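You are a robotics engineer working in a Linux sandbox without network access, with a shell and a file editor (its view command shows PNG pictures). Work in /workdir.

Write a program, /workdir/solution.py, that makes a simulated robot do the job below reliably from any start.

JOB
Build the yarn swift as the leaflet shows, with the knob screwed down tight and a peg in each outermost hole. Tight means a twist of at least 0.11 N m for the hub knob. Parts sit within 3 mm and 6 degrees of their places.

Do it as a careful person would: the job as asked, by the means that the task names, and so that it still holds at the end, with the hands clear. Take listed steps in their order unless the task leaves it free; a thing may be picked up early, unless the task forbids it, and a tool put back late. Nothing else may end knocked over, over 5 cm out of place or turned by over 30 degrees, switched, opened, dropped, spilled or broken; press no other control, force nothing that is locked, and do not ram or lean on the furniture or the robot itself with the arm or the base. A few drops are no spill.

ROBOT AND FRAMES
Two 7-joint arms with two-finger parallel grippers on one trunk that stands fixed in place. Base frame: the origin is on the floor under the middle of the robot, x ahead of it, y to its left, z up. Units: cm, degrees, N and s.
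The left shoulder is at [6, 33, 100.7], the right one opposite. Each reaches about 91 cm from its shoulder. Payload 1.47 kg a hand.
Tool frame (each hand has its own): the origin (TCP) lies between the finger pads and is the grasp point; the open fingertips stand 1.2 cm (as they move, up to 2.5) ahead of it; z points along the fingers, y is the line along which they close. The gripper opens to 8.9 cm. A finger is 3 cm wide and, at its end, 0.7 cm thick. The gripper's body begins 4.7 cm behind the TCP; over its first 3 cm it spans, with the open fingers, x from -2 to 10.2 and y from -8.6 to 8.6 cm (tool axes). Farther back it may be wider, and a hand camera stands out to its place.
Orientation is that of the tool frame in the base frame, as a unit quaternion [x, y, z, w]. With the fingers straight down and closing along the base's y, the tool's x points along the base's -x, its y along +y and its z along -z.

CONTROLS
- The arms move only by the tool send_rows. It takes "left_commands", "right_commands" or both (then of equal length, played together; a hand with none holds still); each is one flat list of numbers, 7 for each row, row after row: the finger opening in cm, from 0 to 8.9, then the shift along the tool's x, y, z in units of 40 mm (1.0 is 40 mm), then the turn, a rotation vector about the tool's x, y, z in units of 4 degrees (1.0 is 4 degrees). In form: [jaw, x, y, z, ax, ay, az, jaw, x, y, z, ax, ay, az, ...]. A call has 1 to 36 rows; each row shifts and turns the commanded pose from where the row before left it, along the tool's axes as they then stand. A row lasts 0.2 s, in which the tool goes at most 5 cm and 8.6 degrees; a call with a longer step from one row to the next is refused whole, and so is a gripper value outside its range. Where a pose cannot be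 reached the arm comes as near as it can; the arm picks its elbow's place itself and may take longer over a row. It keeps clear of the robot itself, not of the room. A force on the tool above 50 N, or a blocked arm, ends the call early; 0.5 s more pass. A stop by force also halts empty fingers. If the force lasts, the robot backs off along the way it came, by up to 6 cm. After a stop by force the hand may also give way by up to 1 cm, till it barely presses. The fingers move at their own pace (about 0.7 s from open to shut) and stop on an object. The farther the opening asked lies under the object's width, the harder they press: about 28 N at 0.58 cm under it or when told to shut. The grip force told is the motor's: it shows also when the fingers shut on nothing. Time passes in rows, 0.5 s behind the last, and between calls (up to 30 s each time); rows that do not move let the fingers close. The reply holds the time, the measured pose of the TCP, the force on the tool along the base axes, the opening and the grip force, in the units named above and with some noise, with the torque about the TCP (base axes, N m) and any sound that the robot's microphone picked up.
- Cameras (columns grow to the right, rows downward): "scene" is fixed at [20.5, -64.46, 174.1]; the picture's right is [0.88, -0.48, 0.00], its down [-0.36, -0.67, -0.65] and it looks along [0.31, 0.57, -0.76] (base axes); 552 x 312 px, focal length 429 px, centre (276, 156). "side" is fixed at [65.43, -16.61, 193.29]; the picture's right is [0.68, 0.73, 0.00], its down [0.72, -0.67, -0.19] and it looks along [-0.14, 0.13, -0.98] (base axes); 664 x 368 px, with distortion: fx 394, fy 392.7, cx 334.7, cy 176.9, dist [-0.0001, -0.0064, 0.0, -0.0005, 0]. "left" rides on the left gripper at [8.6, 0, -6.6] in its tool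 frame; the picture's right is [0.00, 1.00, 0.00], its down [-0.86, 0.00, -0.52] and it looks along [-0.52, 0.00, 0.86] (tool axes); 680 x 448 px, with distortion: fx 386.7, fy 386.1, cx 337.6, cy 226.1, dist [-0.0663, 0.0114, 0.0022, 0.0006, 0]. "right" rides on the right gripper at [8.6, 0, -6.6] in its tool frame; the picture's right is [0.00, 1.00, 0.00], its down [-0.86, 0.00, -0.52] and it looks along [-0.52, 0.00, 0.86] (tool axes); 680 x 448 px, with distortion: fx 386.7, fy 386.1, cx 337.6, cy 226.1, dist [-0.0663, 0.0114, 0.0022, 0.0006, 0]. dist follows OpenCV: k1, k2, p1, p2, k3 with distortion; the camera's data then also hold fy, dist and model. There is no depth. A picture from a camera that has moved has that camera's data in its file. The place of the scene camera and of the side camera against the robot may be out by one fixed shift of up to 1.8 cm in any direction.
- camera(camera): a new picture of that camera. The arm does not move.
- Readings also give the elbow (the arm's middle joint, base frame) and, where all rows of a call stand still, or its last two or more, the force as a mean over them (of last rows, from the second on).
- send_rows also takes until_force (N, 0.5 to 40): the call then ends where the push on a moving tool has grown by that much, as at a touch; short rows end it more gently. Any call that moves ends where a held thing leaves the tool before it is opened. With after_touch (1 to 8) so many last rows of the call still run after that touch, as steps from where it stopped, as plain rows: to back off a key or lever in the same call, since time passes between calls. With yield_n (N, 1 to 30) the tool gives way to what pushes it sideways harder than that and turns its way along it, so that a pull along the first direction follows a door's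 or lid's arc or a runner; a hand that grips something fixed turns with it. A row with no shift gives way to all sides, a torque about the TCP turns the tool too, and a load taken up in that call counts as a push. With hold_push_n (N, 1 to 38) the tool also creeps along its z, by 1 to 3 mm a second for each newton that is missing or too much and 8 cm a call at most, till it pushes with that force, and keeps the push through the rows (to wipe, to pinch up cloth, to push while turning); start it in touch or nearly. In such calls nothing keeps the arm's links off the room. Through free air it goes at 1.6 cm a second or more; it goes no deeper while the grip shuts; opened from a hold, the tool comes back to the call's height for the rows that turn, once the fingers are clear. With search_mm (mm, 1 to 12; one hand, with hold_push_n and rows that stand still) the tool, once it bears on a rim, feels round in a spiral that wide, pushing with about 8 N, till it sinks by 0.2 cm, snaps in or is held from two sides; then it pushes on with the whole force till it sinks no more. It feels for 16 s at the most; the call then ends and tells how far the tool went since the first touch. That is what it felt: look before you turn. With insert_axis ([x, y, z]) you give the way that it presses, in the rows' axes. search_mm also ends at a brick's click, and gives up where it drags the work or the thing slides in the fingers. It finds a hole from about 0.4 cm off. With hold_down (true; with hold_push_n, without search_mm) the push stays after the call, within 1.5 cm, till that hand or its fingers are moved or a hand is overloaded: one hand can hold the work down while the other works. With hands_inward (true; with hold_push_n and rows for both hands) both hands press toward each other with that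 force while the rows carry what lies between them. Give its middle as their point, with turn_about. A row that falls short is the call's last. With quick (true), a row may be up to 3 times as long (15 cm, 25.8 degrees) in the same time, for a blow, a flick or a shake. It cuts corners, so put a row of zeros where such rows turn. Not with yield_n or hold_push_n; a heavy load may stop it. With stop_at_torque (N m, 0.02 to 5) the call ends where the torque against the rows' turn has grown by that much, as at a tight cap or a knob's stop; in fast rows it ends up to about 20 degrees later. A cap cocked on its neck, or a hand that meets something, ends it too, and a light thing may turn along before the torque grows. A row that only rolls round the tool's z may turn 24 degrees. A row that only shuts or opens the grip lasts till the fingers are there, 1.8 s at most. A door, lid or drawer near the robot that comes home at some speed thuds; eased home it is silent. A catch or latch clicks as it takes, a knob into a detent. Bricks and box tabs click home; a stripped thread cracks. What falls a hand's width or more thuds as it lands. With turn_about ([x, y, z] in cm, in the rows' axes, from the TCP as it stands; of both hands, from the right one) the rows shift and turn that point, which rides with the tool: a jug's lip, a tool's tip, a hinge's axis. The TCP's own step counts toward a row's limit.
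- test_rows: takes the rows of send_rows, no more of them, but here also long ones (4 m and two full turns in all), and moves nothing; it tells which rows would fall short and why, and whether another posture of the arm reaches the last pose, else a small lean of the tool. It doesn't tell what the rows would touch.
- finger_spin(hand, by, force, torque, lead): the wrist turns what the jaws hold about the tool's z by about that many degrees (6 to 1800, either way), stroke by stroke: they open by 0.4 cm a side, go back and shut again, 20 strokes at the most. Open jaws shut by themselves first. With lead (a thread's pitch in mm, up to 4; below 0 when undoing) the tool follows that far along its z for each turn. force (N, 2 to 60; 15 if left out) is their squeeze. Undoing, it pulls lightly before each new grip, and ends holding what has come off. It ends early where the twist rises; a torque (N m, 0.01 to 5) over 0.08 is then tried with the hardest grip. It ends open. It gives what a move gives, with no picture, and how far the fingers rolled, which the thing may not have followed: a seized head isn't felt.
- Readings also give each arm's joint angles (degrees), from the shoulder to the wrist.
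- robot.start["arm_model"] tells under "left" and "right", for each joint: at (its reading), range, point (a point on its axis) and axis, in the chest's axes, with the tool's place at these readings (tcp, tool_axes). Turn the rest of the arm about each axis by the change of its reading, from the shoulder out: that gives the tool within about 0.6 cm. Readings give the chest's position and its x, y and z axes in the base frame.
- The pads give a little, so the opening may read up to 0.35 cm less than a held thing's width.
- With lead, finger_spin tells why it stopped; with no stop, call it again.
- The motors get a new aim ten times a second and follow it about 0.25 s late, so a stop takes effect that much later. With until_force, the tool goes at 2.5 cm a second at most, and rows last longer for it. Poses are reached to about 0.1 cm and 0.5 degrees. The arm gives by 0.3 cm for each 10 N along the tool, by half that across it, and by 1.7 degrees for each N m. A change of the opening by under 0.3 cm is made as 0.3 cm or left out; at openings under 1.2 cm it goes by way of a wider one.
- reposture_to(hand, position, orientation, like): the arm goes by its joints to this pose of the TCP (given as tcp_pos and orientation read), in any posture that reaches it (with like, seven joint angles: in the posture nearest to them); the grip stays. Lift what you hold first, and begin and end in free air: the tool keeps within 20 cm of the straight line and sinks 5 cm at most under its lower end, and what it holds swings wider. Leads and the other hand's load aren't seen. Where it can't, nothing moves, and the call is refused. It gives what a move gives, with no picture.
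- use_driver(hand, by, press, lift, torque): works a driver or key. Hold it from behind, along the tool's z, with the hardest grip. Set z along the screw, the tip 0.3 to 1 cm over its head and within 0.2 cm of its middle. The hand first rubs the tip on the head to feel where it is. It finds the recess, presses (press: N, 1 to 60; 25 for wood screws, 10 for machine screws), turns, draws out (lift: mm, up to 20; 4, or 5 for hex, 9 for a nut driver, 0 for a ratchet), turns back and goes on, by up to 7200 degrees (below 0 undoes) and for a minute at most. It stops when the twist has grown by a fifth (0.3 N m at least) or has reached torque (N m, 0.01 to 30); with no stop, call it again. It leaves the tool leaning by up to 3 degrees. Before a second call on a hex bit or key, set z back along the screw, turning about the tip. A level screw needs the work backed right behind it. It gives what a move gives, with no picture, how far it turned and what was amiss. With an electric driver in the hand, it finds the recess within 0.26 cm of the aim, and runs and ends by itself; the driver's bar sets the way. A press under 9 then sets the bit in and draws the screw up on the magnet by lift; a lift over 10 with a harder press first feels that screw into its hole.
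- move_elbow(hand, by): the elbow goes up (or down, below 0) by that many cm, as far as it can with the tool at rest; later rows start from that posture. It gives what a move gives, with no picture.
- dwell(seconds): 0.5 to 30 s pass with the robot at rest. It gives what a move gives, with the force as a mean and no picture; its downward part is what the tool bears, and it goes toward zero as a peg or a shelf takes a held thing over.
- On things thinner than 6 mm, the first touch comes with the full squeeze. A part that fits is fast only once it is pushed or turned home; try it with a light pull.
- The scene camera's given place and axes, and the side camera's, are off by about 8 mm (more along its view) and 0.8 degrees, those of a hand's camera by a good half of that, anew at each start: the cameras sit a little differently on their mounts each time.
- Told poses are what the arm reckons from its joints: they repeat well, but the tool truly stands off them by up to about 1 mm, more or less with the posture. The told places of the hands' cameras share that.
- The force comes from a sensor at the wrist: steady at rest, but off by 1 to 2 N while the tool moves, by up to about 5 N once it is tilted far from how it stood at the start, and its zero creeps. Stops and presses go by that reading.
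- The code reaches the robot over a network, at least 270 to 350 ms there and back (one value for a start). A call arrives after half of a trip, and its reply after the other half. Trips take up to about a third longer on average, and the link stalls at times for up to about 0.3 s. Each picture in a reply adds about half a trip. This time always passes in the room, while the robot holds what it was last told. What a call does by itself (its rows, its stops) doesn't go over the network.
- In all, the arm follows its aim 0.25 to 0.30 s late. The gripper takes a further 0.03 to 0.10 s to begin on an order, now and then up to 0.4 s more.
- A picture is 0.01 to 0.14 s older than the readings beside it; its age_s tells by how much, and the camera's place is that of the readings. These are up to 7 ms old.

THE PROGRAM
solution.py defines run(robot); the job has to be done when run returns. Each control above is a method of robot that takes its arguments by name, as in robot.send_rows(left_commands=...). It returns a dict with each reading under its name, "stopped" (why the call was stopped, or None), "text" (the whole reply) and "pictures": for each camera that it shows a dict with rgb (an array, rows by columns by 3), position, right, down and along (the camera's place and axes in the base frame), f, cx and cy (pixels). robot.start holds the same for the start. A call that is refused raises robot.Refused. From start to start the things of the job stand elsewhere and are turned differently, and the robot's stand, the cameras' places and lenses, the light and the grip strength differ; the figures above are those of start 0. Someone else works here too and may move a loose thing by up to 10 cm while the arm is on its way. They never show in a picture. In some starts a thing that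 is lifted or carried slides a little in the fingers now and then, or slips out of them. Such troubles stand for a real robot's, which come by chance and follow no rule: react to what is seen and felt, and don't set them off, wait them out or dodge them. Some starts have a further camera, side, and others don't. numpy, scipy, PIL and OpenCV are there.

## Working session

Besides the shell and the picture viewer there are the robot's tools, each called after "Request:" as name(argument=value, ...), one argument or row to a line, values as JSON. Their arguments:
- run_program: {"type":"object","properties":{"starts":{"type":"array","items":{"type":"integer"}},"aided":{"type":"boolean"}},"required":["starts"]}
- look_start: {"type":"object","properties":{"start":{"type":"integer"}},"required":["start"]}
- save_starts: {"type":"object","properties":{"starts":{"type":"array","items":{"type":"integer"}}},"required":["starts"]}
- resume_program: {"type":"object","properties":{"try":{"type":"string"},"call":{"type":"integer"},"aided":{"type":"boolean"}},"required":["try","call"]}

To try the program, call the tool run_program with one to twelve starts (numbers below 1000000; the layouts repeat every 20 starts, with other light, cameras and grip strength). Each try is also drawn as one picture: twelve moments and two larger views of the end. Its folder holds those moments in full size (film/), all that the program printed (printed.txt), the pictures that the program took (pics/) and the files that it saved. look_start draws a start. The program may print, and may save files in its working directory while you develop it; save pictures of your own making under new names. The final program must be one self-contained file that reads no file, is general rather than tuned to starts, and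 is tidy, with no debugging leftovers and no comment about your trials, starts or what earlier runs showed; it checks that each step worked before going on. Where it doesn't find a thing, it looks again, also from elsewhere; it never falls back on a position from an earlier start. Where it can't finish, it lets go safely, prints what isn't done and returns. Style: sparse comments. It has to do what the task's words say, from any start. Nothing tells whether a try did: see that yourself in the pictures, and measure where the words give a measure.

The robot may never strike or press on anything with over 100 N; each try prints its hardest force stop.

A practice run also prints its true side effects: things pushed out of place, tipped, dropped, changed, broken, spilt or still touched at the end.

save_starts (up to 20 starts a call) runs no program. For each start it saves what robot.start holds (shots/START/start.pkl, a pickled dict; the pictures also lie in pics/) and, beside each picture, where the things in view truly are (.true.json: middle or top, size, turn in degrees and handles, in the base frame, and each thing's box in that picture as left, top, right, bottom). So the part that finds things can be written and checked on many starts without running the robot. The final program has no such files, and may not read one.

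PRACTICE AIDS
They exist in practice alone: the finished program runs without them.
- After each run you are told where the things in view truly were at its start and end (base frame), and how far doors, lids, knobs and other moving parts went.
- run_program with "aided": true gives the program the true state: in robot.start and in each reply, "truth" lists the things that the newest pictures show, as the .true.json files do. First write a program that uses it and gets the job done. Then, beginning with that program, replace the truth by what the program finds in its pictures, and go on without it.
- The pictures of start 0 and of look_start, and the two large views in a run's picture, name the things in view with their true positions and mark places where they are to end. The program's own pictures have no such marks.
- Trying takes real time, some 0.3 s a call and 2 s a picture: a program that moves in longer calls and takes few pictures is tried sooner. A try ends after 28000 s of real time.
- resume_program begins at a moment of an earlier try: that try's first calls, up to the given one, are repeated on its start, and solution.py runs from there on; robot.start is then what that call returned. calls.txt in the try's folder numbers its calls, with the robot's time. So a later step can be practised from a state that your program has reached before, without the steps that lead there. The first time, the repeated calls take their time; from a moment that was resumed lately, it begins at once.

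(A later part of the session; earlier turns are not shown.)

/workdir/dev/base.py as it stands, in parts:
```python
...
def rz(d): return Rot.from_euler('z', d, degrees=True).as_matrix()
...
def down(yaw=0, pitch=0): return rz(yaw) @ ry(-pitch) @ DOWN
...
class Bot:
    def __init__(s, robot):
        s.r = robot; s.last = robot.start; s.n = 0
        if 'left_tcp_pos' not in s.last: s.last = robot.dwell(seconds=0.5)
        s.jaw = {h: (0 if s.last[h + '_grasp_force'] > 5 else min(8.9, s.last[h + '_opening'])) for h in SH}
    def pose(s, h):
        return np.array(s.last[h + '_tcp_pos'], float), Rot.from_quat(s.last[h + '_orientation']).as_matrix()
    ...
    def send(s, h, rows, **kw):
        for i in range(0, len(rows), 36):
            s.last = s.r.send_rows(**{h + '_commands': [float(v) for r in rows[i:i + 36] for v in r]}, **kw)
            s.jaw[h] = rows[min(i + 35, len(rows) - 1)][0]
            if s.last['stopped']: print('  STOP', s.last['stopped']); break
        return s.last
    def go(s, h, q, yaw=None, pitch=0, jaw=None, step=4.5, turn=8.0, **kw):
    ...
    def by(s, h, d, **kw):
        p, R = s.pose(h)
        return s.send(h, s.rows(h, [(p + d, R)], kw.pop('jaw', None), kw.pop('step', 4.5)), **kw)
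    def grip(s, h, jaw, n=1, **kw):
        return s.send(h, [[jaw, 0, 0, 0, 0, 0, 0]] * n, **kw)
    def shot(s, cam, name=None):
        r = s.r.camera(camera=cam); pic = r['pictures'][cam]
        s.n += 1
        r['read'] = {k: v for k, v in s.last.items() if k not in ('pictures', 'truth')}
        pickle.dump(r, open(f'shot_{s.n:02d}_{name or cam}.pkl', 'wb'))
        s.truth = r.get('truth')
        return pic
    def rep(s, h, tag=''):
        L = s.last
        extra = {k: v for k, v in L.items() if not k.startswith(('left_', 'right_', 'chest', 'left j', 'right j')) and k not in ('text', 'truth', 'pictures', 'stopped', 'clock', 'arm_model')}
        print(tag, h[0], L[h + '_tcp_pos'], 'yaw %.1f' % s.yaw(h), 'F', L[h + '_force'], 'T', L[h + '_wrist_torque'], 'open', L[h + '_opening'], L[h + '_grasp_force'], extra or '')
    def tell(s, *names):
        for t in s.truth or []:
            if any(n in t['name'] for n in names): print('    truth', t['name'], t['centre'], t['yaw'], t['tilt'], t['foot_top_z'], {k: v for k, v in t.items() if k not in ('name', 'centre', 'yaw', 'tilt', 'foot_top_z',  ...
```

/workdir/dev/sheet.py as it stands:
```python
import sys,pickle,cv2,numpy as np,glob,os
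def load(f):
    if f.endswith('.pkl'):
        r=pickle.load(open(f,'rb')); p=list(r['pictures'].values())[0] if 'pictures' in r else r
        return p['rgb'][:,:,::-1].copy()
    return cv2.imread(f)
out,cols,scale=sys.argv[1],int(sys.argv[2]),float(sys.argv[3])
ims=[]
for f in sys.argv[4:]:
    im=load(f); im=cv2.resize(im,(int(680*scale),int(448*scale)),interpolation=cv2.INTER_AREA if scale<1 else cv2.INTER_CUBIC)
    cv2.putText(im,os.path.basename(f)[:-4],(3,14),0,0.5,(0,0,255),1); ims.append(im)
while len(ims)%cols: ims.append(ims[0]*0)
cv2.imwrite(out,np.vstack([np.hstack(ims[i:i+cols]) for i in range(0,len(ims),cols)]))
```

```bash
cd /workdir
cat >> dev/base.py <<'E'
    def tool(s, h, name=None):
        p = s.shot(h, name); S = 0.5175
        M = np.array([[0, 1, 0], [-np.sqrt(1 - S * S), 0, -S], [-S, 0, np.sqrt(1 - S * S)]]).T
        R = np.array([p['right'], p['down'], p['along']]).T @ M.T
        return np.array(p['position']) - R @ [8.6, 0, -6.6], R
    def exact(s, h, q, yaw, name=None, n=1, **kw):
        s.go(h, q, yaw, **kw)
        for k in range(n):
            p, R = s.tool(h, name); e = np.array(q) - p
            if np.linalg.norm(e[:2]) > 0.05: s.by(h, e * [1, 1, 0])
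    def find(s, name, tilt=None):
        return [t for t in s.truth if name in t['name'] and (tilt is None or abs(t['tilt'] - tilt) < 20)]
def tip(w): return 1.2 + np.sqrt(5.5**2 - (w / 2 - .9)**2) - 4.204
E
cat dev/base.py > solution.py; cat >> solution.py <<'E'

def run(robot):
    b = Bot(robot); b.truth = robot.start['truth']
    b.go('left', [35, 42, 105], 150)
    h='right'
    foot=np.array(b.find('foot')[0]['centre'])
    b.go(h, [34.2,3.3,95], -90, jaw=3)
    b.exact(h, [34.2,3.3,87], -90, 'overfoot')
    b.by(h,[0,0,-6]); b.grip(h,0); b.rep(h,'grip post'); b.grip(h,0,3); b.rep(h)
    b.by(h,[0,0,2],step=1); b.grip(h,0,3); b.rep(h,'lifted'); b.shot(h,'foot'); b.tell('foot')
    b.go(h,[35,-2,83],-90,step=2); b.shot(h,'foot'); b.tell('foot')
    b.by(h,[0,0,-2.5],step=.3,until_force=4); b.rep(h,'down')
    b.grip(h,3); b.by(h,[0,0,10]); b.shot(h,'foot'); b.tell('foot')
    foot=np.array(b.find('foot')[0]['centre'])
    for name,xy,z,w,yaw in (('spacer',[54.2,2.7],75.3+.5+tip(4.4),4.4,-90),('washer',[35.8,-30.3],75.3+.4+tip(4.2),4.2,0)):
        b.go(h,[*xy,92],yaw,jaw=w+2)
        b.exact(h,[*xy,z+4],yaw,name); b.by(h,[0,0,-4],step=1,until_force=6); b.rep(h,'at '+name)
        b.grip(h,0); b.grip(h,0,3); b.rep(h,'grip'); b.by(h,[0,0,14]); b.grip(h,0,3); b.rep(h,'lift')
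        b.exact(h,[*foot[:2],83.6+3.5],-90,name+'_over'); b.shot(h,name+'_over'); b.tell('foot',name)
        b.by(h,[0,0,-10],step=.5,until_force=4); b.rep(h,'lowered'); b.shot(h,name+'_low'); b.tell('foot',name)
        if b.pose(h)[0][2]>84:
            b.grip(h,0,5,hold_push_n=8,search_mm=4); b.rep(h,'searched'); print(b.last['text'][-300:])
            b.by(h,[0,0,-8],step=.5,until_force=4); b.rep(h,'lowered'); b.shot(h,name+'_low'); b.tell('foot',name)
        b.grip(h,w+1.5); b.by(h,[0,0,10]); b.shot(h,name+'_done'); b.tell('foot',name)
        foot=np.array(b.find('foot')[0]['centre'])
E
```

```text
(no output)
```

Request:
run_program(
  starts=[2],
  aided=true,
)

```text
start 2: the program ran to its end; ended at 80 s after 53 calls; force stops 0; side effects: none; picture: runs/005_start2/film.png
truly, at the start (base frame, cm): swift foot middle [34.2, 3.3, 79.5], turned -32.0 degrees; hub spacer middle [54.2, 2.7, 76.4], turned -136.0 degrees; slip washer middle [35.8, -30.3, 76.3], turned 90.0 degrees; swift arm middle [46.2, 17.8, 76.2], turned 175.0 degrees; swift arm middle [45.4, 35.8, 76.2], turned -180.0 degrees; skein peg middle [45.2, -22.2, 80.1], turned 90.0 degrees; skein peg middle [53.2, -22.1, 80.1], turned 90.0 degrees; skein peg middle [45.3, -30.2, 80.1], turned 90.0 degrees; skein peg middle [53.3, -30.1, 80.1], turned 90.0 degrees; hub knob middle [36.2, -15.6, 76.5], turned -53.0 degrees; swift project board middle [45.1, 2.8, 75.4], turned -90.0 degrees; yarn swift leaflet middle [81.0, -2.5, 87.3], turned -88.0 degrees
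truly, at the end (base frame, cm): swift foot middle [35.0, -1.7, 79.5], turned -32.0 degrees; hub spacer middle [35.0, -1.7, 79.0], turned -136.0 degrees; slip washer middle [35.1, -1.8, 80.3], turned 0.0 degrees; swift arm middle [46.2, 17.8, 76.2], turned 175.0 degrees; swift arm middle [45.4, 35.8, 76.2], turned -180.0 degrees; skein peg middle [45.2, -22.2, 80.1], turned 90.0 degrees; skein peg middle [53.2, -22.1, 80.1], turned 90.0 degrees; skein peg middle [45.3, -30.2, 80.1], turned 90.0 degrees; skein peg middle [53.3, -30.1, 80.1], turned 90.0 degrees; hub knob middle [36.2, -15.6, 76.5], turned -53.0 degrees; swift project board middle [45.1, 2.8, 75.4], turned -90.0 degrees
5.0, -1.99, 81.0] yaw -89.9 F [0.2, 0.1, -5.0] T [-0.02, 0.02, 0.0] open 0.8 27.9 {'stopped in row 9 (right hand)': "the force on the tool changed by as much as was asked; the commanded pose now lies on the row's line, as far along as the tool got"}
    truth swift foot [35.0, -1.7, 79.5] -32.0 0 [75.3, 83.6] 
at spacer r [54.13, 2.54, 78.25] yaw -90.1 F [0.0, 0.1, 0.0] T [-0.01, 0.0, 0.0] open 6.37 0.0 
grip r [54.15, 2.53, 78.25] yaw -90.1 F [0.1, 0.1, 0.0] T [-0.01, 0.02, 0.0] open 4.4 28.0 
lift r [54.24, 2.56, 92.19] yaw -90.1 F [-0.1, 0.1, -0.1] T [-0.02, -0.01, -0.01] open 4.4 27.9 
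    truth swift foot [35.0, -1.7, 79.5] -32.0 0 [75.3, 83.6] 
    truth hub spacer [35.0, -1.7, 85.4] -136.0 1 [84.2, 86.5] 
  STOP stopped in row 15 (right hand): the force on the tool changed by as much as was asked; the commanded pose now lies on the row's line, as far along as the tool got
lowered r [35.06, -1.83, 80.8] yaw -89.8 F [0.1, 0.0, 0.2] T [-0.02, 0.01, -0.01] open 4.4 28.0 {'stopped in row 15 (right hand)': "the force on the tool changed by as much as was asked; the commanded pose now lies on the row's line, as far along as the tool got"}
    truth swift foot [35.0, -1.7, 79.5] -32.0 0 [75.3, 83.6] 
    truth hub spacer [35.1, -1.7, 79.0] -136.0 0 [77.9, 80.1] 
    truth swift foot [35.0, -1.7, 79.5] -32.0 0 [75.3, 83.6] 
    truth hub spacer [35.0, -1.7, 79.0] -136.0 0 [77.9, 80.1] 
at washer r [35.92, -30.37, 78.08] yaw -0.1 F [0.1, 0.2, 0.2] T [-0.02, 0.02, -0.01] open 6.21 0.1 
grip r [35.89, -30.38, 78.07] yaw 0.1 F [0.0, 0.1, 0.2] T [-0.01, -0.01, 0.0] open 4.19 28.0 
lift r [35.88, -30.36, 92.02] yaw 0.1 F [-0.1, 0.2, 0.1] T [-0.02, -0.01, 0.0] open 4.19 28.1 
    truth swift foot [35.0, -1.7, 79.5] -32.0 0 [75.3, 83.6] 
    truth slip washer [35.1, -1.8, 85.4] 0.0 1 [85.2, 85.6] 
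  STOP stopped in row 11 (right hand): the force on the tool changed by as much as was asked; the commanded pose now lies on the row's line, as far along as the tool got
lowered r [35.07, -1.9, 82.54] yaw -89.9 F [-0.4, 0.6, 0.8] T [-0.02, 0.03, 0.0] open 4.19 28.3 {'stopped in row 11 (right hand)': "the force on the tool changed by as much as was asked; the commanded pose now lies on the row's line, as far along as the tool got"}
    truth swift foot [35.0, -1.7, 79.5] -32.0 0 [75.3, 83.6] 
    truth slip washer [35.1, -1.8, 80.8] 0.0 1 [80.5, 81.0] 
    truth swift foot [35.0, -1.7, 79.5] -32.0 0 [75.3, 83.6] 
    truth slip washer [35.1, -1.8, 80.3] 0.0 0 [80.1, 80.5]
```

```bash
cd /workdir; cat $(ls -d runs/* | tail -1)/printed.txt | cut -c1-260
```

```text
grip post r [34.2, 3.12, 80.98] yaw -89.9 F [-1.0, 0.3, 0.1] T [-0.02, 0.02, 0.01] open 0.8 27.5 
 r [34.2, 3.12, 80.98] yaw -89.9 F [-1.4, 0.4, 0.0] T [-0.02, 0.04, 0.0] open 0.8 28.4 
lifted r [34.2, 3.16, 83.0] yaw -89.9 F [-0.1, 0.2, -5.0] T [-0.04, -0.01, 0.0] open 0.8 27.9 
    truth swift foot [34.2, 3.4, 81.5] -32.0 0 [77.3, 85.7] 
    truth swift foot [35.1, -1.7, 81.5] -32.0 0 [77.3, 85.7] 
  STOP stopped in row 9 (right hand): the force on the tool changed by as much as was asked; the commanded pose now lies on the row's line, as far along as the tool got
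down r [35.0, -1.99, 81.0] yaw -89.9 F [0.2, 0.1, -5.0] T [-0.02, 0.02, 0.0] open 0.8 27.9 {'stopped in row 9 (right hand)': "the force on the tool changed by as much as was asked; the commanded pose now lies on the row's line, as far along as the tool got"}
    truth swift foot [35.0, -1.7, 79.5] -32.0 0 [75.3, 83.6] 
at spacer r [54.13, 2.54, 78.25] yaw -90.1 F [0.0, 0.1, 0.0] T [-0.01, 0.0, 0.0] open 6.37 0.0 
grip r [54.15, 2.53, 78.25] yaw -90.1 F [0.1, 0.1, 0.0] T [-0.01, 0.02, 0.0] open 4.4 28.0 
lift r [54.24, 2.56, 92.19] yaw -90.1 F [-0.1, 0.1, -0.1] T [-0.02, -0.01, -0.01] open 4.4 27.9 
    truth swift foot [35.0, -1.7, 79.5] -32.0 0 [75.3, 83.6] 
    truth hub spacer [35.0, -1.7, 85.4] -136.0 1 [84.2, 86.5] 
  STOP stopped in row 15 (right hand): the force on the tool changed by as much as was asked; the commanded pose now lies on the row's line, as far along as the tool got
lowered r [35.06, -1.83, 80.8] yaw -89.8 F [0.1, 0.0, 0.2] T [-0.02, 0.01, -0.01] open 4.4 28.0 {'stopped in row 15 (right hand)': "the force on the tool changed by as much as was asked; the commanded pose now lies on the row's line, as far along as the tool g
    truth swift foot [35.0, -1.7, 79.5] -32.0 0 [75.3, 83.6] 
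    truth hub spacer [35.1, -1.7, 79.0] -136.0 0 [77.9, 80.1] 
    truth swift foot [35.0, -1.7, 79.5] -32.0 0 [75.3, 83.6] 
    truth hub spacer [35.0, -1.7, 79.0] -136.0 0 [77.9, 80.1] 
at washer r [35.92, -30.37, 78.08] yaw -0.1 F [0.1, 0.2, 0.2] T [-0.02, 0.02, -0.01] open 6.21 0.1 
grip r [35.89, -30.38, 78.07] yaw 0.1 F [0.0, 0.1, 0.2] T [-0.01, -0.01, 0.0] open 4.19 28.0 
lift r [35.88, -30.36, 92.02] yaw 0.1 F [-0.1, 0.2, 0.1] T [-0.02, -0.01, 0.0] open 4.19 28.1 
    truth swift foot [35.0, -1.7, 79.5] -32.0 0 [75.3, 83.6] 
    truth slip washer [35.1, -1.8, 85.4] 0.0 1 [85.2, 85.6] 
  STOP stopped in row 11 (right hand): the force on the tool changed by as much as was asked; the commanded pose now lies on the row's line, as far along as the tool got
lowered r [35.07, -1.9, 82.54] yaw -89.9 F [-0.4, 0.6, 0.8] T [-0.02, 0.03, 0.0] open 4.19 28.3 {'stopped in row 11 (right hand)': "the force on the tool changed by as much as was asked; the commanded pose now lies on the row's line, as far along as the tool g
    truth swift foot [35.0, -1.7, 79.5] -32.0 0 [75.3, 83.6] 
    truth slip washer [35.1, -1.8, 80.8] 0.0 1 [80.5, 81.0] 
    truth swift foot [35.0, -1.7, 79.5] -32.0 0 [75.3, 83.6] 
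    truth slip washer [35.1, -1.8, 80.3] 0.0 0 [80.1, 80.5] 
```

```bash
cd /workdir
sed -i "s/if s.last\['stopped'\]: print('  STOP', s.last\['stopped'\]); break/if s.last['stopped']: print('  STOP', s.last['stopped'][:90]); break/; s/'chest', 'left j', 'right j'/'chest', 'left j', 'right j', 'stopped'/" dev/base.py
cat dev/base.py > solution.py; cat >> solution.py <<'E'

def run(robot):
    b = Bot(robot); b.shot('right')
    foot=np.array([35.0,-1.7])
    b.go('right', [35, -35, 105], -100)
    h='left'
    for name,xy,yaw,off,yaw2 in (('A',[46.2,17.8],175,0,135),('B',[45.4,35.8],180,3.3,225)):
        z=75.3+.25+tip(2.8)
        g=np.array(xy)-off*down(yaw)[:2,0]
        b.go(h,[*g,92],yaw,jaw=5)
        b.exact(h,[*g,z+4],yaw,name); b.by(h,[0,0,-4],step=1,until_force=6); b.rep(h,'at '+name)
        b.grip(h,0); b.grip(h,0,3); b.rep(h,'grip'); b.by(h,[0,0,12],step=3); b.grip(h,0,3); b.rep(h,'lift')
        g=foot-off*down(yaw2)[:2,0]
        b.go(h,[*g,90],yaw2,step=3,turn=5)
        b.exact(h,[*g,83.6+3.4],yaw2,name+'_over'); b.shot(h,name+'_over'); b.tell('foot','arm')
        b.by(h,[0,0,-5],step=.3,until_force=4); b.rep(h,'lowered'); b.shot(h,name+'_low'); b.tell('foot','arm')
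        if b.pose(h)[0][2]>85.8:
            b.grip(h,0,5,hold_push_n=8,search_mm=4); b.rep(h,'searched'); print(b.last['text'][-300:])
            b.by(h,[0,0,-5],step=.3,until_force=4); b.rep(h,'lowered'); b.shot(h,name+'_low'); b.tell('foot','arm')
        b.grip(h,4.5); b.by(h,[0,0,10]); b.shot(h,name+'_done'); b.tell('foot','arm')
        foot=np.array(b.find('foot')[0]['centre'][:2])
E
```

```text
(no output)
```

Request:
resume_program(
  try="005_start2",
  call=53,
  aided=true,
)

```text
start 2: the program ran to its end; ended at 143 s after 40 calls; force stops 0; side effects: none; picture: runs/006_start2/film.png
truly, at the start (base frame, cm): swift foot middle [34.2, 3.3, 79.5], turned -32.0 degrees; hub spacer middle [54.2, 2.7, 76.4], turned -136.0 degrees; slip washer middle [35.8, -30.3, 76.3], turned 90.0 degrees; swift arm middle [46.2, 17.8, 76.2], turned 175.0 degrees; swift arm middle [45.4, 35.8, 76.2], turned -180.0 degrees; skein peg middle [45.2, -22.2, 80.1], turned 90.0 degrees; skein peg middle [53.2, -22.1, 80.1], turned 90.0 degrees; skein peg middle [45.3, -30.2, 80.1], turned 90.0 degrees; skein peg middle [53.3, -30.1, 80.1], turned 90.0 degrees; hub knob middle [36.2, -15.6, 76.5], turned -53.0 degrees; swift project board middle [45.1, 2.8, 75.4], turned -90.0 degrees; yarn swift leaflet middle [81.0, -2.5, 87.3], turned -88.0 degrees
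truly, at the end (base frame, cm): swift foot middle [35.0, -1.7, 79.5], turned -32.0 degrees; hub spacer middle [35.0, -1.7, 79.0], turned -136.0 degrees; slip washer middle [35.1, -1.8, 80.3], turned 0.0 degrees; swift arm middle [35.0, -1.7, 81.4], turned 135.0 degrees; swift arm middle [35.1, -1.7, 81.4], turned -135.0 degrees; skein peg middle [45.2, -22.2, 80.1], turned 90.0 degrees; skein peg middle [53.2, -22.1, 80.1], turned 90.0 degrees; skein peg middle [45.3, -30.2, 80.1], turned 90.0 degrees; skein peg middle [53.3, -30.1, 80.1], turned 90.0 degrees; hub knob middle [36.2, -15.6, 76.5], turned -53.0 degrees; swift project board middle [45.1, 2.8, 75.4], turned -90.0 degrees
at A l [46.12, 17.77, 78.09] yaw 175.0 F [0.0, 0.2, 0.0] T [-0.03, -0.02, -0.01] open 4.99 0.1 
grip l [46.11, 17.79, 78.1] yaw 175.1 F [0.2, 0.0, 0.0] T [0.01, 0.0, -0.02] open 2.8 27.6 
lift l [46.14, 17.78, 89.97] yaw 175.1 F [0.0, 0.1, -1.2] T [-0.01, -0.01, 0.0] open 2.8 27.4 
    truth swift foot [35.0, -1.7, 79.5] -32.0 0 [75.3, 83.6] 
    truth swift arm [35.1, -1.7, 85.2] 135.0 0 [84.2, 86.1] 
    truth swift arm [45.4, 35.8, 76.2] -180.0 180 [75.3, 77.1] 
  STOP stopped in row 15 (left hand): the force on the tool changed by as much as was asked; the 
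lowered l [35.06, -1.67, 83.28] yaw 135.0 F [0.2, -0.2, 0.3] T [-0.02, 0.01, -0.01] open 2.8 27.5 
    truth swift foot [35.0, -1.7, 79.5] -32.0 0 [75.3, 83.6] 
    truth swift arm [35.1, -1.7, 81.4] 135.0 0 [80.5, 82.3] 
    truth swift arm [45.4, 35.8, 76.2] -180.0 180 [75.3, 77.1] 
    truth swift foot [35.0, -1.7, 79.5] -32.0 0 [75.3, 83.6] 
    truth swift arm [35.1, -1.7, 81.4] 135.0 0 [80.5, 82.3] 
    truth swift arm [45.4, 35.8, 76.2] -180.0 180 [75.3, 77.1] 
at B l [42.08, 35.8, 78.0] yaw -180.0 F [0.3, 0.0, 0.2] T [0.01, 0.04, 0.0] open 4.96 0.1 
grip l [42.07, 35.81, 78.01] yaw -180.0 F [-0.2, 0.0, 0.2] T [0.0, -0.03, 0.0] open 2.8 28.0 
lift l [42.0, 35.73, 89.97] yaw -180.0 F [0.3, 0.1, -1.1] T [-0.01, 0.09, 0.0] open 2.8 27.8 
    truth swift foot [35.0, -1.7, 79.5] -32.0 0 [75.3, 83.6] 
    truth swift arm [35.1, -1.7, 81.4] 135.0 0 [80.5, 82.3] 
    truth swift arm [35.0, -1.7, 85.2] -135.0 179 [84.2, 86.2] 
  STOP stopped in row 15 (left hand): the force on the tool changed by as much as was asked; the 
lowered l [32.73, -4.08, 83.2] yaw -134.9 F [0.2, 0.4, 0.5] T [-0.06, 0.04, 0.01] open 2.8 27.9 
    truth swift foot [35.0, -1.7, 79.5] -32.0 0 [75.3, 83.6] 
    truth swift arm [35.0, -1.7, 81.4] 135.0 0 [80.5, 82.3] 
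    truth swift arm [35.1, -1.7, 81.4] -135.0 180 [80.4, 82.4] 
    truth swift foot [35.0, -1.7, 79.5] -32.0 0 [75.3, 83.6] 
    truth swift arm [35.0, -1.7, 81.4] 135.0 0 [80.5, 82.3] 
    truth swift arm [35.1, -1.7, 81.4] -135.0 180 [80.5, 82.3]
```

```bash
cd /workdir; d=$(ls -d runs/* | tail -1); echo $d; head -12 $d/printed.txt | cut -c1-260; python3 dev/sheet.py v/a.jpg 4 0.7 runs/005_start2/shot_{07,08,12,13}* $d/shot_{04,05,06,09,10,11,12}*
```

```text
runs/006_start2
at A l [46.12, 17.77, 78.09] yaw 175.0 F [0.0, 0.2, 0.0] T [-0.03, -0.02, -0.01] open 4.99 0.1 
grip l [46.11, 17.79, 78.1] yaw 175.1 F [0.2, 0.0, 0.0] T [0.01, 0.0, -0.02] open 2.8 27.6 
lift l [46.14, 17.78, 89.97] yaw 175.1 F [0.0, 0.1, -1.2] T [-0.01, -0.01, 0.0] open 2.8 27.4 
    truth swift foot [35.0, -1.7, 79.5] -32.0 0 [75.3, 83.6] 
    truth swift arm [35.1, -1.7, 85.2] 135.0 0 [84.2, 86.1] 
    truth swift arm [45.4, 35.8, 76.2] -180.0 180 [75.3, 77.1] 
  STOP stopped in row 15 (left hand): the force on the tool changed by as much as was asked; the 
lowered l [35.06, -1.67, 83.28] yaw 135.0 F [0.2, -0.2, 0.3] T [-0.02, 0.01, -0.01] open 2.8 27.5 
    truth swift foot [35.0, -1.7, 79.5] -32.0 0 [75.3, 83.6] 
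    truth swift arm [35.1, -1.7, 81.4] 135.0 0 [80.5, 82.3] 
    truth swift arm [45.4, 35.8, 76.2] -180.0 180 [75.3, 77.1] 
    truth swift foot [35.0, -1.7, 79.5] -32.0 0 [75.3, 83.6] [ WARN:0@0.042] global loadsave.cpp:275 findDecoder imread_('runs/006_start2/shot_12*'): can't open/read file: check file path/integrity
Traceback (most recent call last):
  File "/workdir/dev/sheet.py", line 10, in <module>
    im=load(f); im=cv2.resize(im,(int(680*scale),int(448*scale)),interpolation=cv2.INTER_AREA if scale<1 else cv2.INTER_CUBIC)
                   ~~~~~~~~~~^^^^^^^^^^^^^^^^^^^^^^^^^^^^^^^^^^^^^^^^^^^^^^^^^^^^^^^^^^^^^^^^^^^^^^^^^^^^^^^^^^^^^^^^^^^^^^^^^
cv2.error: OpenCV(4.12.0) /io/opencv/modules/imgproc/src/resize.cpp:4208: error: (-215:Assertion failed) !ssize.empty() in function 'resize'
```

View /workdir/v/a.jpg

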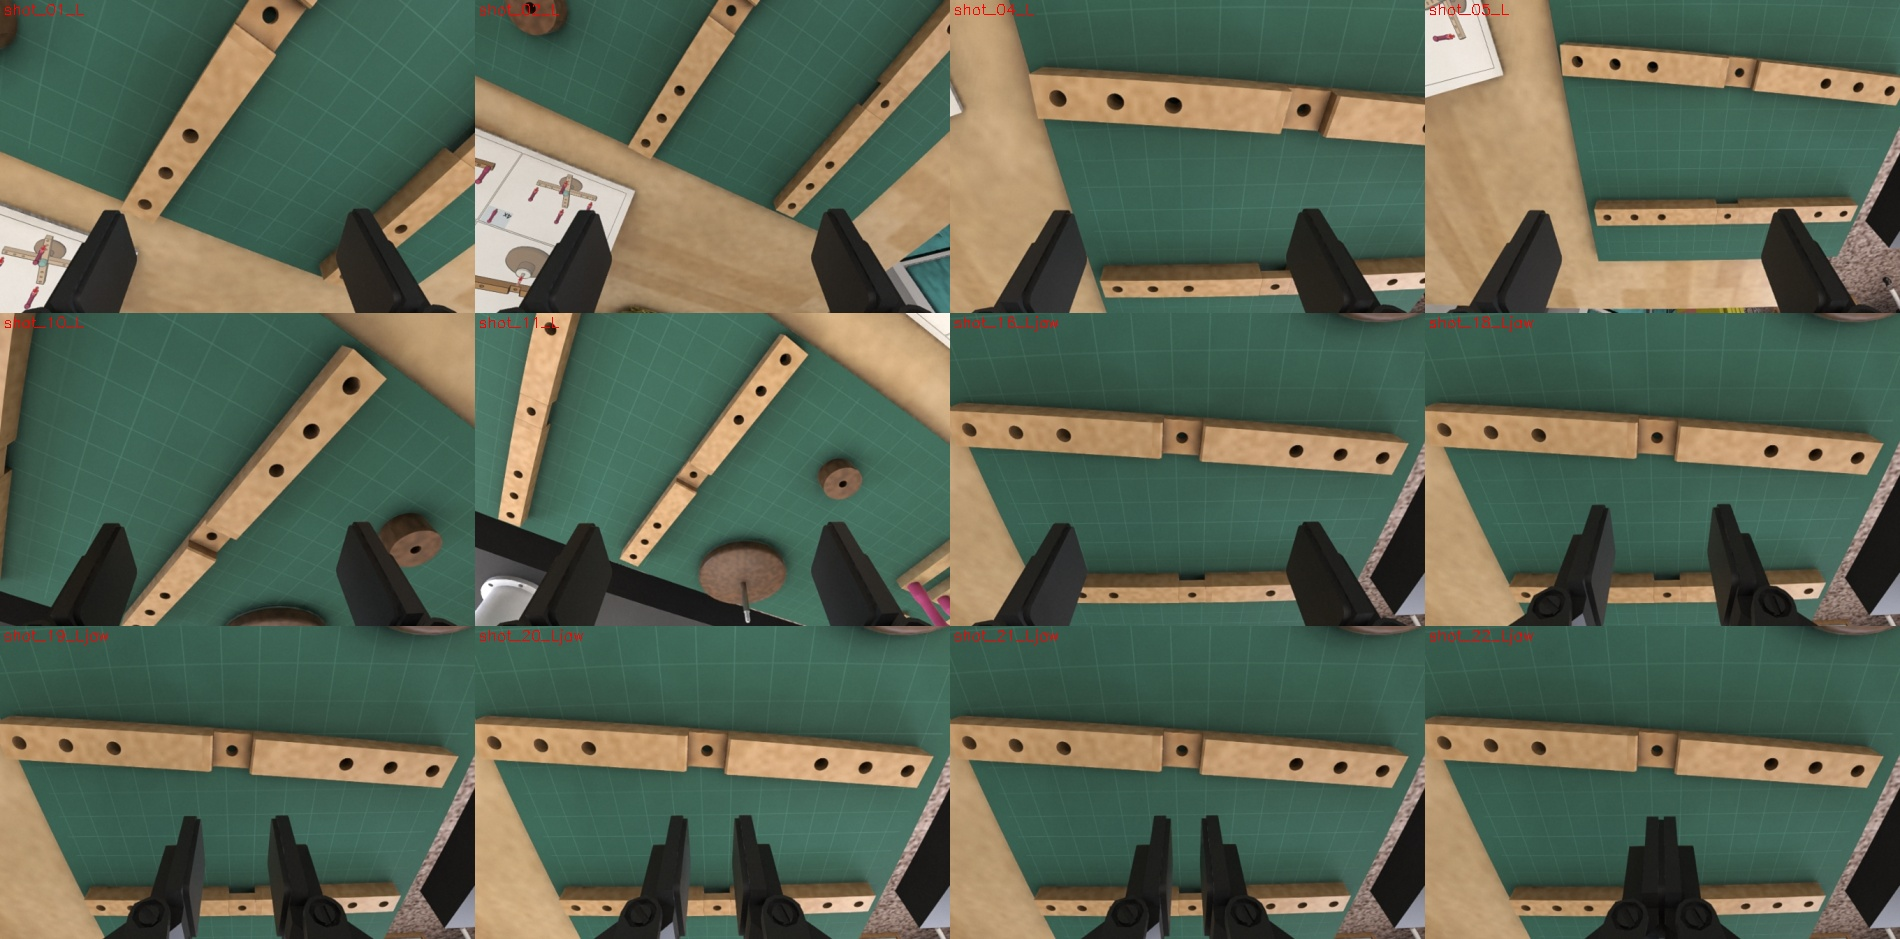

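```bash
cd /workdir; cat dev/base.py > solution.py; cat >> solution.py <<'E'

def run(robot):
    b = Bot(robot); b.shot('left')
    foot=np.array([35.0,-1.7])
    b.go('left', [35, 35, 105], 180)
    h='right'
    xy=[36.2,-15.6]; yaw=-90; z=75.3+.6+tip(3)
    b.go(h,[*xy,92],yaw,jaw=4.6)
    b.exact(h,[*xy,z+5],yaw,'knob'); b.by(h,[0,0,-5],step=1,until_force=6); b.rep(h,'at knob')
    b.grip(h,0); b.grip(h,0,3); b.rep(h,'grip'); b.by(h,[0,0,12],step=3); b.grip(h,0,3); b.rep(h,'lift')
    yaw=-135
    b.exact(h,[*foot,83.6+3.06+.6],yaw,'knob_over'); b.shot(h,'knob_over'); b.tell('foot','knob')
    b.by(h,[0,0,-3],step=.2,until_force=4); b.rep(h,'lowered'); b.shot(h,'knob_low'); b.tell('foot','knob')
    for k in range(3):
        b.last=robot.finger_spin(hand=h,by=1800 if k else 360,lead=1.0,torque=0.16); print(b.last['text'].split('chest axes')[1][60:], b.last['stopped']); b.rep(h,'spun'); b.jaw[h]=b.last[h+'_opening']
        b.shot(h,'knob_spun'); b.tell('foot','knob','arm')
    b.grip(h,5); b.by(h,[0,0,8]); b.shot(h,'knob_done')
E
```

```text
(no output)
```

Request:
resume_program(
  try="006_start2",
  call=93,
  aided=true,
)

```text
start 2: the program ran to its end; ended at 329 s after 26 calls; force stops 0; side effects: none; picture: runs/007_start2/film.png
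truly, at the start (base frame, cm): swift foot middle [34.2, 3.3, 79.5], turned -32.0 degrees; hub spacer middle [54.2, 2.7, 76.4], turned -136.0 degrees; slip washer middle [35.8, -30.3, 76.3], turned 90.0 degrees; swift arm middle [46.2, 17.8, 76.2], turned 175.0 degrees; swift arm middle [45.4, 35.8, 76.2], turned -180.0 degrees; skein peg middle [45.2, -22.2, 80.1], turned 90.0 degrees; skein peg middle [53.2, -22.1, 80.1], turned 90.0 degrees; skein peg middle [45.3, -30.2, 80.1], turned 90.0 degrees; skein peg middle [53.3, -30.1, 80.1], turned 90.0 degrees; hub knob middle [36.2, -15.6, 76.5], turned -53.0 degrees; swift project board middle [45.1, 2.8, 75.4], turned -90.0 degrees; yarn swift leaflet middle [81.0, -2.5, 87.3], turned -88.0 degrees
truly, at the end (base frame, cm): swift foot middle [35.1, -1.8, 79.5], turned -39.0 degrees; hub spacer middle [35.1, -1.7, 79.0], turned -143.0 degrees; slip washer middle [35.1, -1.8, 80.3], turned 1.0 degrees; swift arm middle [35.1, -1.7, 81.4], turned 131.0 degrees; swift arm middle [35.1, -1.7, 81.4], turned -140.0 degrees; skein peg middle [45.2, -22.2, 80.1], turned 90.0 degrees; skein peg middle [53.2, -22.1, 80.1], turned 90.0 degrees; skein peg middle [45.3, -30.2, 80.1], turned 90.0 degrees; skein peg middle [53.3, -30.1, 80.1], turned 90.0 degrees; hub knob middle [35.1, -1.8, 83.7], turned 109.0 degrees; swift project board middle [45.1, 2.8, 75.4], turned -90.0 degrees
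at knob r [36.2, -15.71, 78.36] yaw -90.0 F [-0.2, -0.1, -0.1] T [0.02, -0.04, 0.01] open 4.56 0.1 
grip r [36.26, -15.74, 78.39] yaw -90.0 F [0.0, 0.1, 0.2] T [-0.01, -0.02, 0.0] open 2.96 27.0 
lift r [36.27, -15.78, 90.3] yaw -90.0 F [0.0, 0.0, -0.3] T [0.01, -0.02, -0.01] open 2.96 27.9 
    truth swift foot [35.0, -1.7, 79.5] -32.0 0 [75.3, 83.6] 
    truth hub knob [35.1, -1.8, 85.4] -98.0 0 [84.1, 86.7] 
  STOP stopped in row 5 (right hand): the force on the tool changed by as much as was asked; the 
lowered r [35.02, -1.86, 86.62] yaw -134.8 F [-0.4, -0.3, -0.2] T [0.05, -0.03, 0.0] open 2.96 28.4 
    truth swift foot [35.0, -1.7, 79.5] -32.0 0 [75.3, 83.6] 
    truth hub knob [35.1, -1.8, 84.8] -98.0 0 [83.5, 86.0] 
s rolled: 360.0
strokes: 4 None
spun r [35.04, -1.73, 86.55] yaw -135.1 F [-0.1, 0.0, 0.0] T [0.0, -0.02, 0.0] open 4.45 0.1 {'fingers rolled': 360.0, 'strokes': 4}
    truth swift foot [35.1, -1.8, 79.5] -32.0 0 [75.3, 83.6] 
    truth swift arm [35.0, -1.7, 81.4] 135.0 0 [80.5, 82.3] 
    truth swift arm [35.1, -1.7, 81.4] -136.0 180 [80.5, 82.3] 
    truth hub knob [35.1, -1.8, 84.2] -100.0 0 [83.0, 85.5] 
s rolled: 1050.0
strokes: 7 None
spun r [35.14, -1.77, 86.24] yaw 75.5 F [-0.3, 0.0, -0.1] T [0.01, -0.04, 0.0] open 4.45 0.1 {'fingers rolled': 1050.0, 'strokes': 7}
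    truth swift foot [35.1, -1.8, 79.5] -32.0 0 [75.3, 83.6] 
    truth swift arm [35.1, -1.7, 81.4] 135.0 0 [80.5, 82.3] 
    truth swift arm [35.1, -1.7, 81.4] -136.0 180 [80.5, 82.3] 
    truth hub knob [35.1, -1.8, 83.9] -74.0 0 [82.7, 85.2] 
s rolled: 858.0
strokes: 7
stopped: the twist at the wrist rose to the torque asked for the twist at the wrist rose to the torque asked for
spun r [35.17, -1.73, 85.91] yaw 134.4 F [-0.3, -0.1, 0.0] T [0.01, -0.05, 0.0] open 4.4 0.1 {'fingers rolled': 858.0, 'strokes': 7}
    truth swift foot [35.1, -1.8, 79.5] -39.0 0 [75.3, 83.6] 
    truth swift arm [35.1, -1.7, 81.4] 131.0 0 [80.5, 82.3] 
    truth swift arm [35.1, -1.7, 81.4] -140.0 180 [80.5, 82.3] 
    truth hub knob [35.1, -1.8, 83.7] 109.0 0 [82.5, 85.0]
```

```bash
cd /workdir; d=$(ls -d runs/* | tail -1); cat $d/calls.txt | tail -12; python3 dev/sheet.py v/a.jpg 4 0.7 runs/005_start2/shot_{07,08,12,13}* runs/006_start2/shot_{04,05,09,10}* $d/shot_{04,05,06,09}*
```

```text
108 165.1 s camera
109 167.2 s send_rows
110 167.5 s camera
111 195.5 s finger_spin
112 195.8 s camera
113 257.4 s finger_spin
114 257.7 s camera
115 325.0 s finger_spin
116 325.3 s camera
117 326.7 s send_rows
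118 328.1 s send_rows
119 328.5 s camera
```

View /workdir/v/a.jpg

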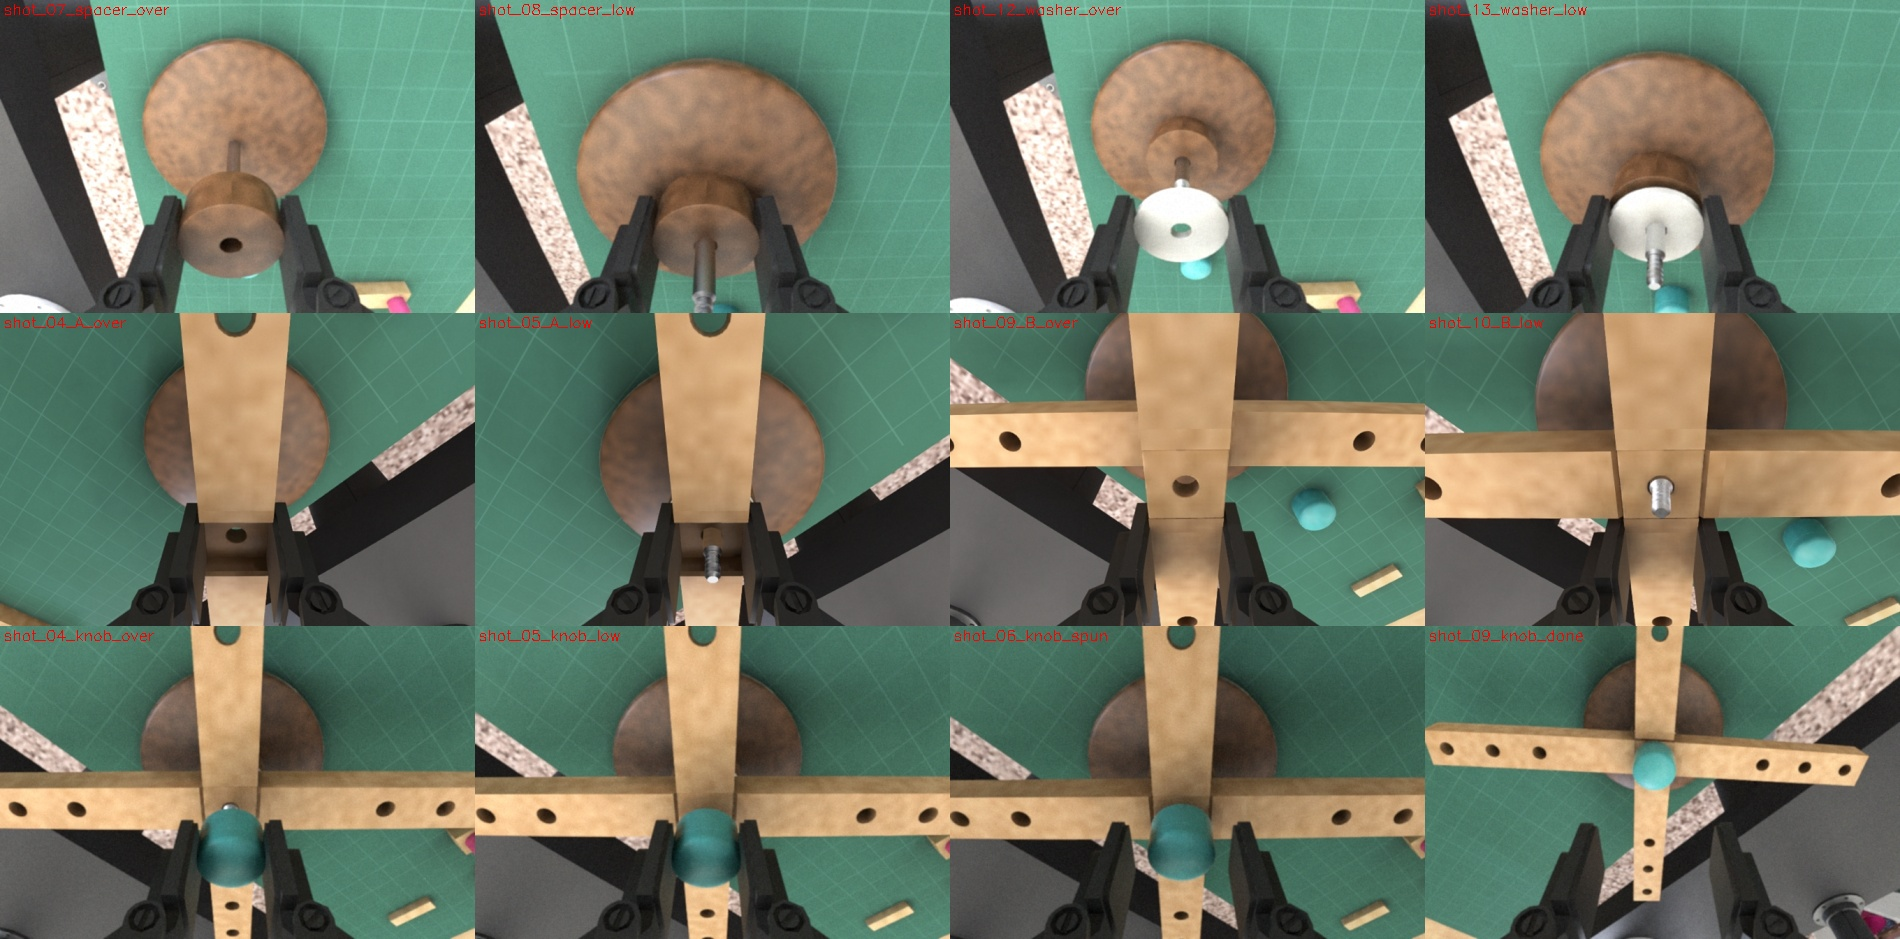

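```bash
cd /workdir
cat dev/base.py > solution.py; cat >> solution.py <<'E'

def run(robot):
    b = Bot(robot); b.shot('right')
    foot=np.array([35.1,-1.8]); h='right'
    b.go(h,[*foot,94],-180); b.exact(h,[*foot,90],-180); b.by(h,[0,0,-4.3],step=1); 
    b.grip(h,4.4,8); b.rep(h,'zero')
    b.grip(h,0); b.grip(h,0,8); b.rep(h,'gripped')
    for k in range(6):
        b.send(h,[[0,0,0,0,0,0,0.25]]*2+[[0,0,0,0,0,0,0]]*6); b.rep(h,'turn 2')
    b.shot(h); b.tell('foot','knob')
    b.grip(h,4.6); b.by(h,[0,0,10]); b.shot(h); b.tell('foot','arm')
    a=[t['yaw'] for t in b.find('arm')]; foot=np.array(b.find('foot')[0]['centre'][:2])
    holes=[foot+15.5*rz(a[0]+k*90)[:2,0] for k in range(4)]
    for xy,hole in (([45.2,-22.2],holes[0]),([53.2,-22.1],holes[1])):
        yaw=-90
        b.go(h,[*xy,97],yaw,jaw=4)
        b.exact(h,[*xy,89],yaw,'peg'); b.by(h,[0,0,-3.7],step=1,until_force=6); b.rep(h,'at peg')
        b.grip(h,0); b.grip(h,0,3); b.rep(h,'grip'); b.shot(h,'peg_grip')
        for k in range(3): b.by(h,[0,0,.5]); b.rep(h,'pull')
        b.by(h,[0,0,10],step=3); b.grip(h,0,3); b.rep(h,'lift'); b.shot(h,'peg_lift')
        b.exact(h,[*hole,85.3+7.5],yaw,'peg_over'); b.shot(h,'peg_over'); b.tell('peg')
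        b.by(h,[0,0,-2.5],step=.2,until_force=2.5); b.rep(h,'lowered'); b.shot(h,'peg_low'); b.tell('peg','arm')
        b.grip(h,4); b.by(h,[0,0,6]); b.shot(h,'peg_done'); b.tell('peg','arm')
E
```

```text
(no output)
```

Request:
resume_program(
  try="007_start2",
  call=119,
  aided=true,
)

```text
start 2: the program ran to its end; ended at 420 s after 64 calls; force stops 0; side effects: swift peg2 on the floor; picture: runs/008_start2/film.png
truly, at the start (base frame, cm): swift foot middle [34.2, 3.3, 79.5], turned -32.0 degrees; hub spacer middle [54.2, 2.7, 76.4], turned -136.0 degrees; slip washer middle [35.8, -30.3, 76.3], turned 90.0 degrees; swift arm middle [46.2, 17.8, 76.2], turned 175.0 degrees; swift arm middle [45.4, 35.8, 76.2], turned -180.0 degrees; skein peg middle [45.2, -22.2, 80.1], turned 90.0 degrees; skein peg middle [53.2, -22.1, 80.1], turned 90.0 degrees; skein peg middle [45.3, -30.2, 80.1], turned 90.0 degrees; skein peg middle [53.3, -30.1, 80.1], turned 90.0 degrees; hub knob middle [36.2, -15.6, 76.5], turned -53.0 degrees; swift project board middle [45.1, 2.8, 75.4], turned -90.0 degrees; yarn swift leaflet middle [81.0, -2.5, 87.3], turned -88.0 degrees
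truly, at the end (base frame, cm): swift foot middle [35.1, -1.8, 79.5], turned -39.0 degrees; hub spacer middle [35.1, -1.8, 79.0], turned -143.0 degrees; swift arm middle [35.1, -1.8, 81.4], turned 130.0 degrees; swift arm middle [35.1, -1.8, 81.4], turned -140.0 degrees; skein peg middle [25.1, 10.0, 85.5], turned 91.0 degrees; skein peg middle [28.1, -4.5, 1.0], turned 164.0 degrees; skein peg middle [45.3, -30.2, 80.1], turned 90.0 degrees; skein peg middle [53.3, -30.1, 80.1], turned 90.0 degrees; hub knob middle [35.1, -1.8, 83.7], turned 104.0 degrees; swift project board middle [45.1, 2.8, 75.4], turned -90.0 degrees
   truth swift arm [35.1, -1.7, 81.5] 131.0 3 [79.6, 83.4] 
    truth swift arm [35.1, -1.8, 81.5] -140.0 177 [80.4, 82.6] 
    truth skein peg [25.1, 10.0, 86.2] 90.0 1 [81.4, 90.9] 
    truth skein peg [53.2, -22.1, 80.1] 90.0 0 [75.4, 84.9] 
    truth skein peg [45.3, -30.2, 80.1] 90.0 0 [75.4, 84.9] 
    truth skein peg [53.3, -30.1, 80.1] 90.0 0 [75.4, 84.9] 
    truth swift arm [35.1, -1.8, 81.4] 131.0 0 [80.5, 82.3] 
    truth swift arm [35.1, -1.8, 81.4] -141.0 180 [80.5, 82.3] 
    truth skein peg [25.0, 10.0, 85.5] 91.0 0 [80.8, 90.3] 
    truth skein peg [53.2, -22.1, 80.1] 90.0 0 [75.4, 84.9] 
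    truth skein peg [45.3, -30.2, 80.1] 90.0 0 [75.4, 84.9] 
    truth skein peg [53.3, -30.1, 80.1] 90.0 0 [75.4, 84.9] 
at peg r [53.24, -22.15, 85.38] yaw -89.7 F [-0.3, 0.1, 0.0] T [-0.01, -0.05, 0.0] open 4.0 0.1 
grip r [53.24, -22.16, 85.41] yaw -89.7 F [-0.3, -0.1, 0.2] T [0.0, -0.03, -0.01] open 2.03 28.2 
pull r [53.21, -22.18, 85.85] yaw -89.7 F [-0.2, -0.3, -0.1] T [0.04, -0.03, -0.01] open 2.03 28.3 
pull r [53.21, -22.19, 86.35] yaw -89.7 F [-0.2, 0.2, -0.1] T [-0.02, -0.03, -0.01] open 2.03 27.6 
pull r [53.23, -22.18, 86.9] yaw -89.7 F [-0.1, -0.4, 0.1] T [0.06, -0.02, 0.0] open 2.03 27.9 
lift r [53.19, -22.22, 96.82] yaw -89.7 F [-0.1, 0.0, -0.2] T [-0.01, -0.02, -0.01] open 2.03 28.0 
    truth skein peg [25.0, 10.0, 85.5] 91.0 0 [80.8, 90.3] 
    truth skein peg [23.4, -12.1, 87.6] 90.0 0 [82.9, 92.4] 
    truth skein peg [45.3, -30.2, 80.1] 90.0 0 [75.4, 84.9] 
    truth skein peg [53.3, -30.1, 80.1] 90.0 0 [75.4, 84.9] 
  STOP stopped in row 9 (right hand): the force on the tool changed by as much as was asked; the 
lowered r [23.46, -12.06, 91.51] yaw -90.2 F [-0.3, 0.2, 1.3] T [0.0, -0.07, 0.0] open 2.03 28.2 
    truth swift arm [35.1, -1.8, 81.4] 130.0 0 [80.4, 82.3] 
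    truth swift arm [35.1, -1.8, 81.5] -140.0 177 [79.6, 83.3] 
    truth skein peg [25.1, 10.0, 85.5] 91.0 0 [80.8, 90.3] 
    truth skein peg [23.4, -12.1, 86.3] 90.0 0 [81.5, 91.1] 
    truth skein peg [45.3, -30.2, 80.1] 90.0 0 [75.4, 84.9] 
    truth skein peg [53.3, -30.1, 80.1] 90.0 0 [75.4, 84.9] 
    truth swift arm [35.1, -1.8, 81.4] 130.0 0 [80.5, 82.3] 
    truth swift arm [35.1, -1.8, 81.4] -140.0 180 [80.5, 82.3] 
    truth skein peg [25.1, 10.0, 85.5] 91.0 0 [80.8, 90.3] 
    truth skein peg [28.1, -4.5, 1.0] 164.0 89 [-0.5, 2.6] 
    truth skein peg [45.3, -30.2, 80.1] 90.0 0 [75.4, 84.9] 
    truth skein peg [53.3, -30.1, 80.1] 90.0 0 [75.4, 84.9]
```

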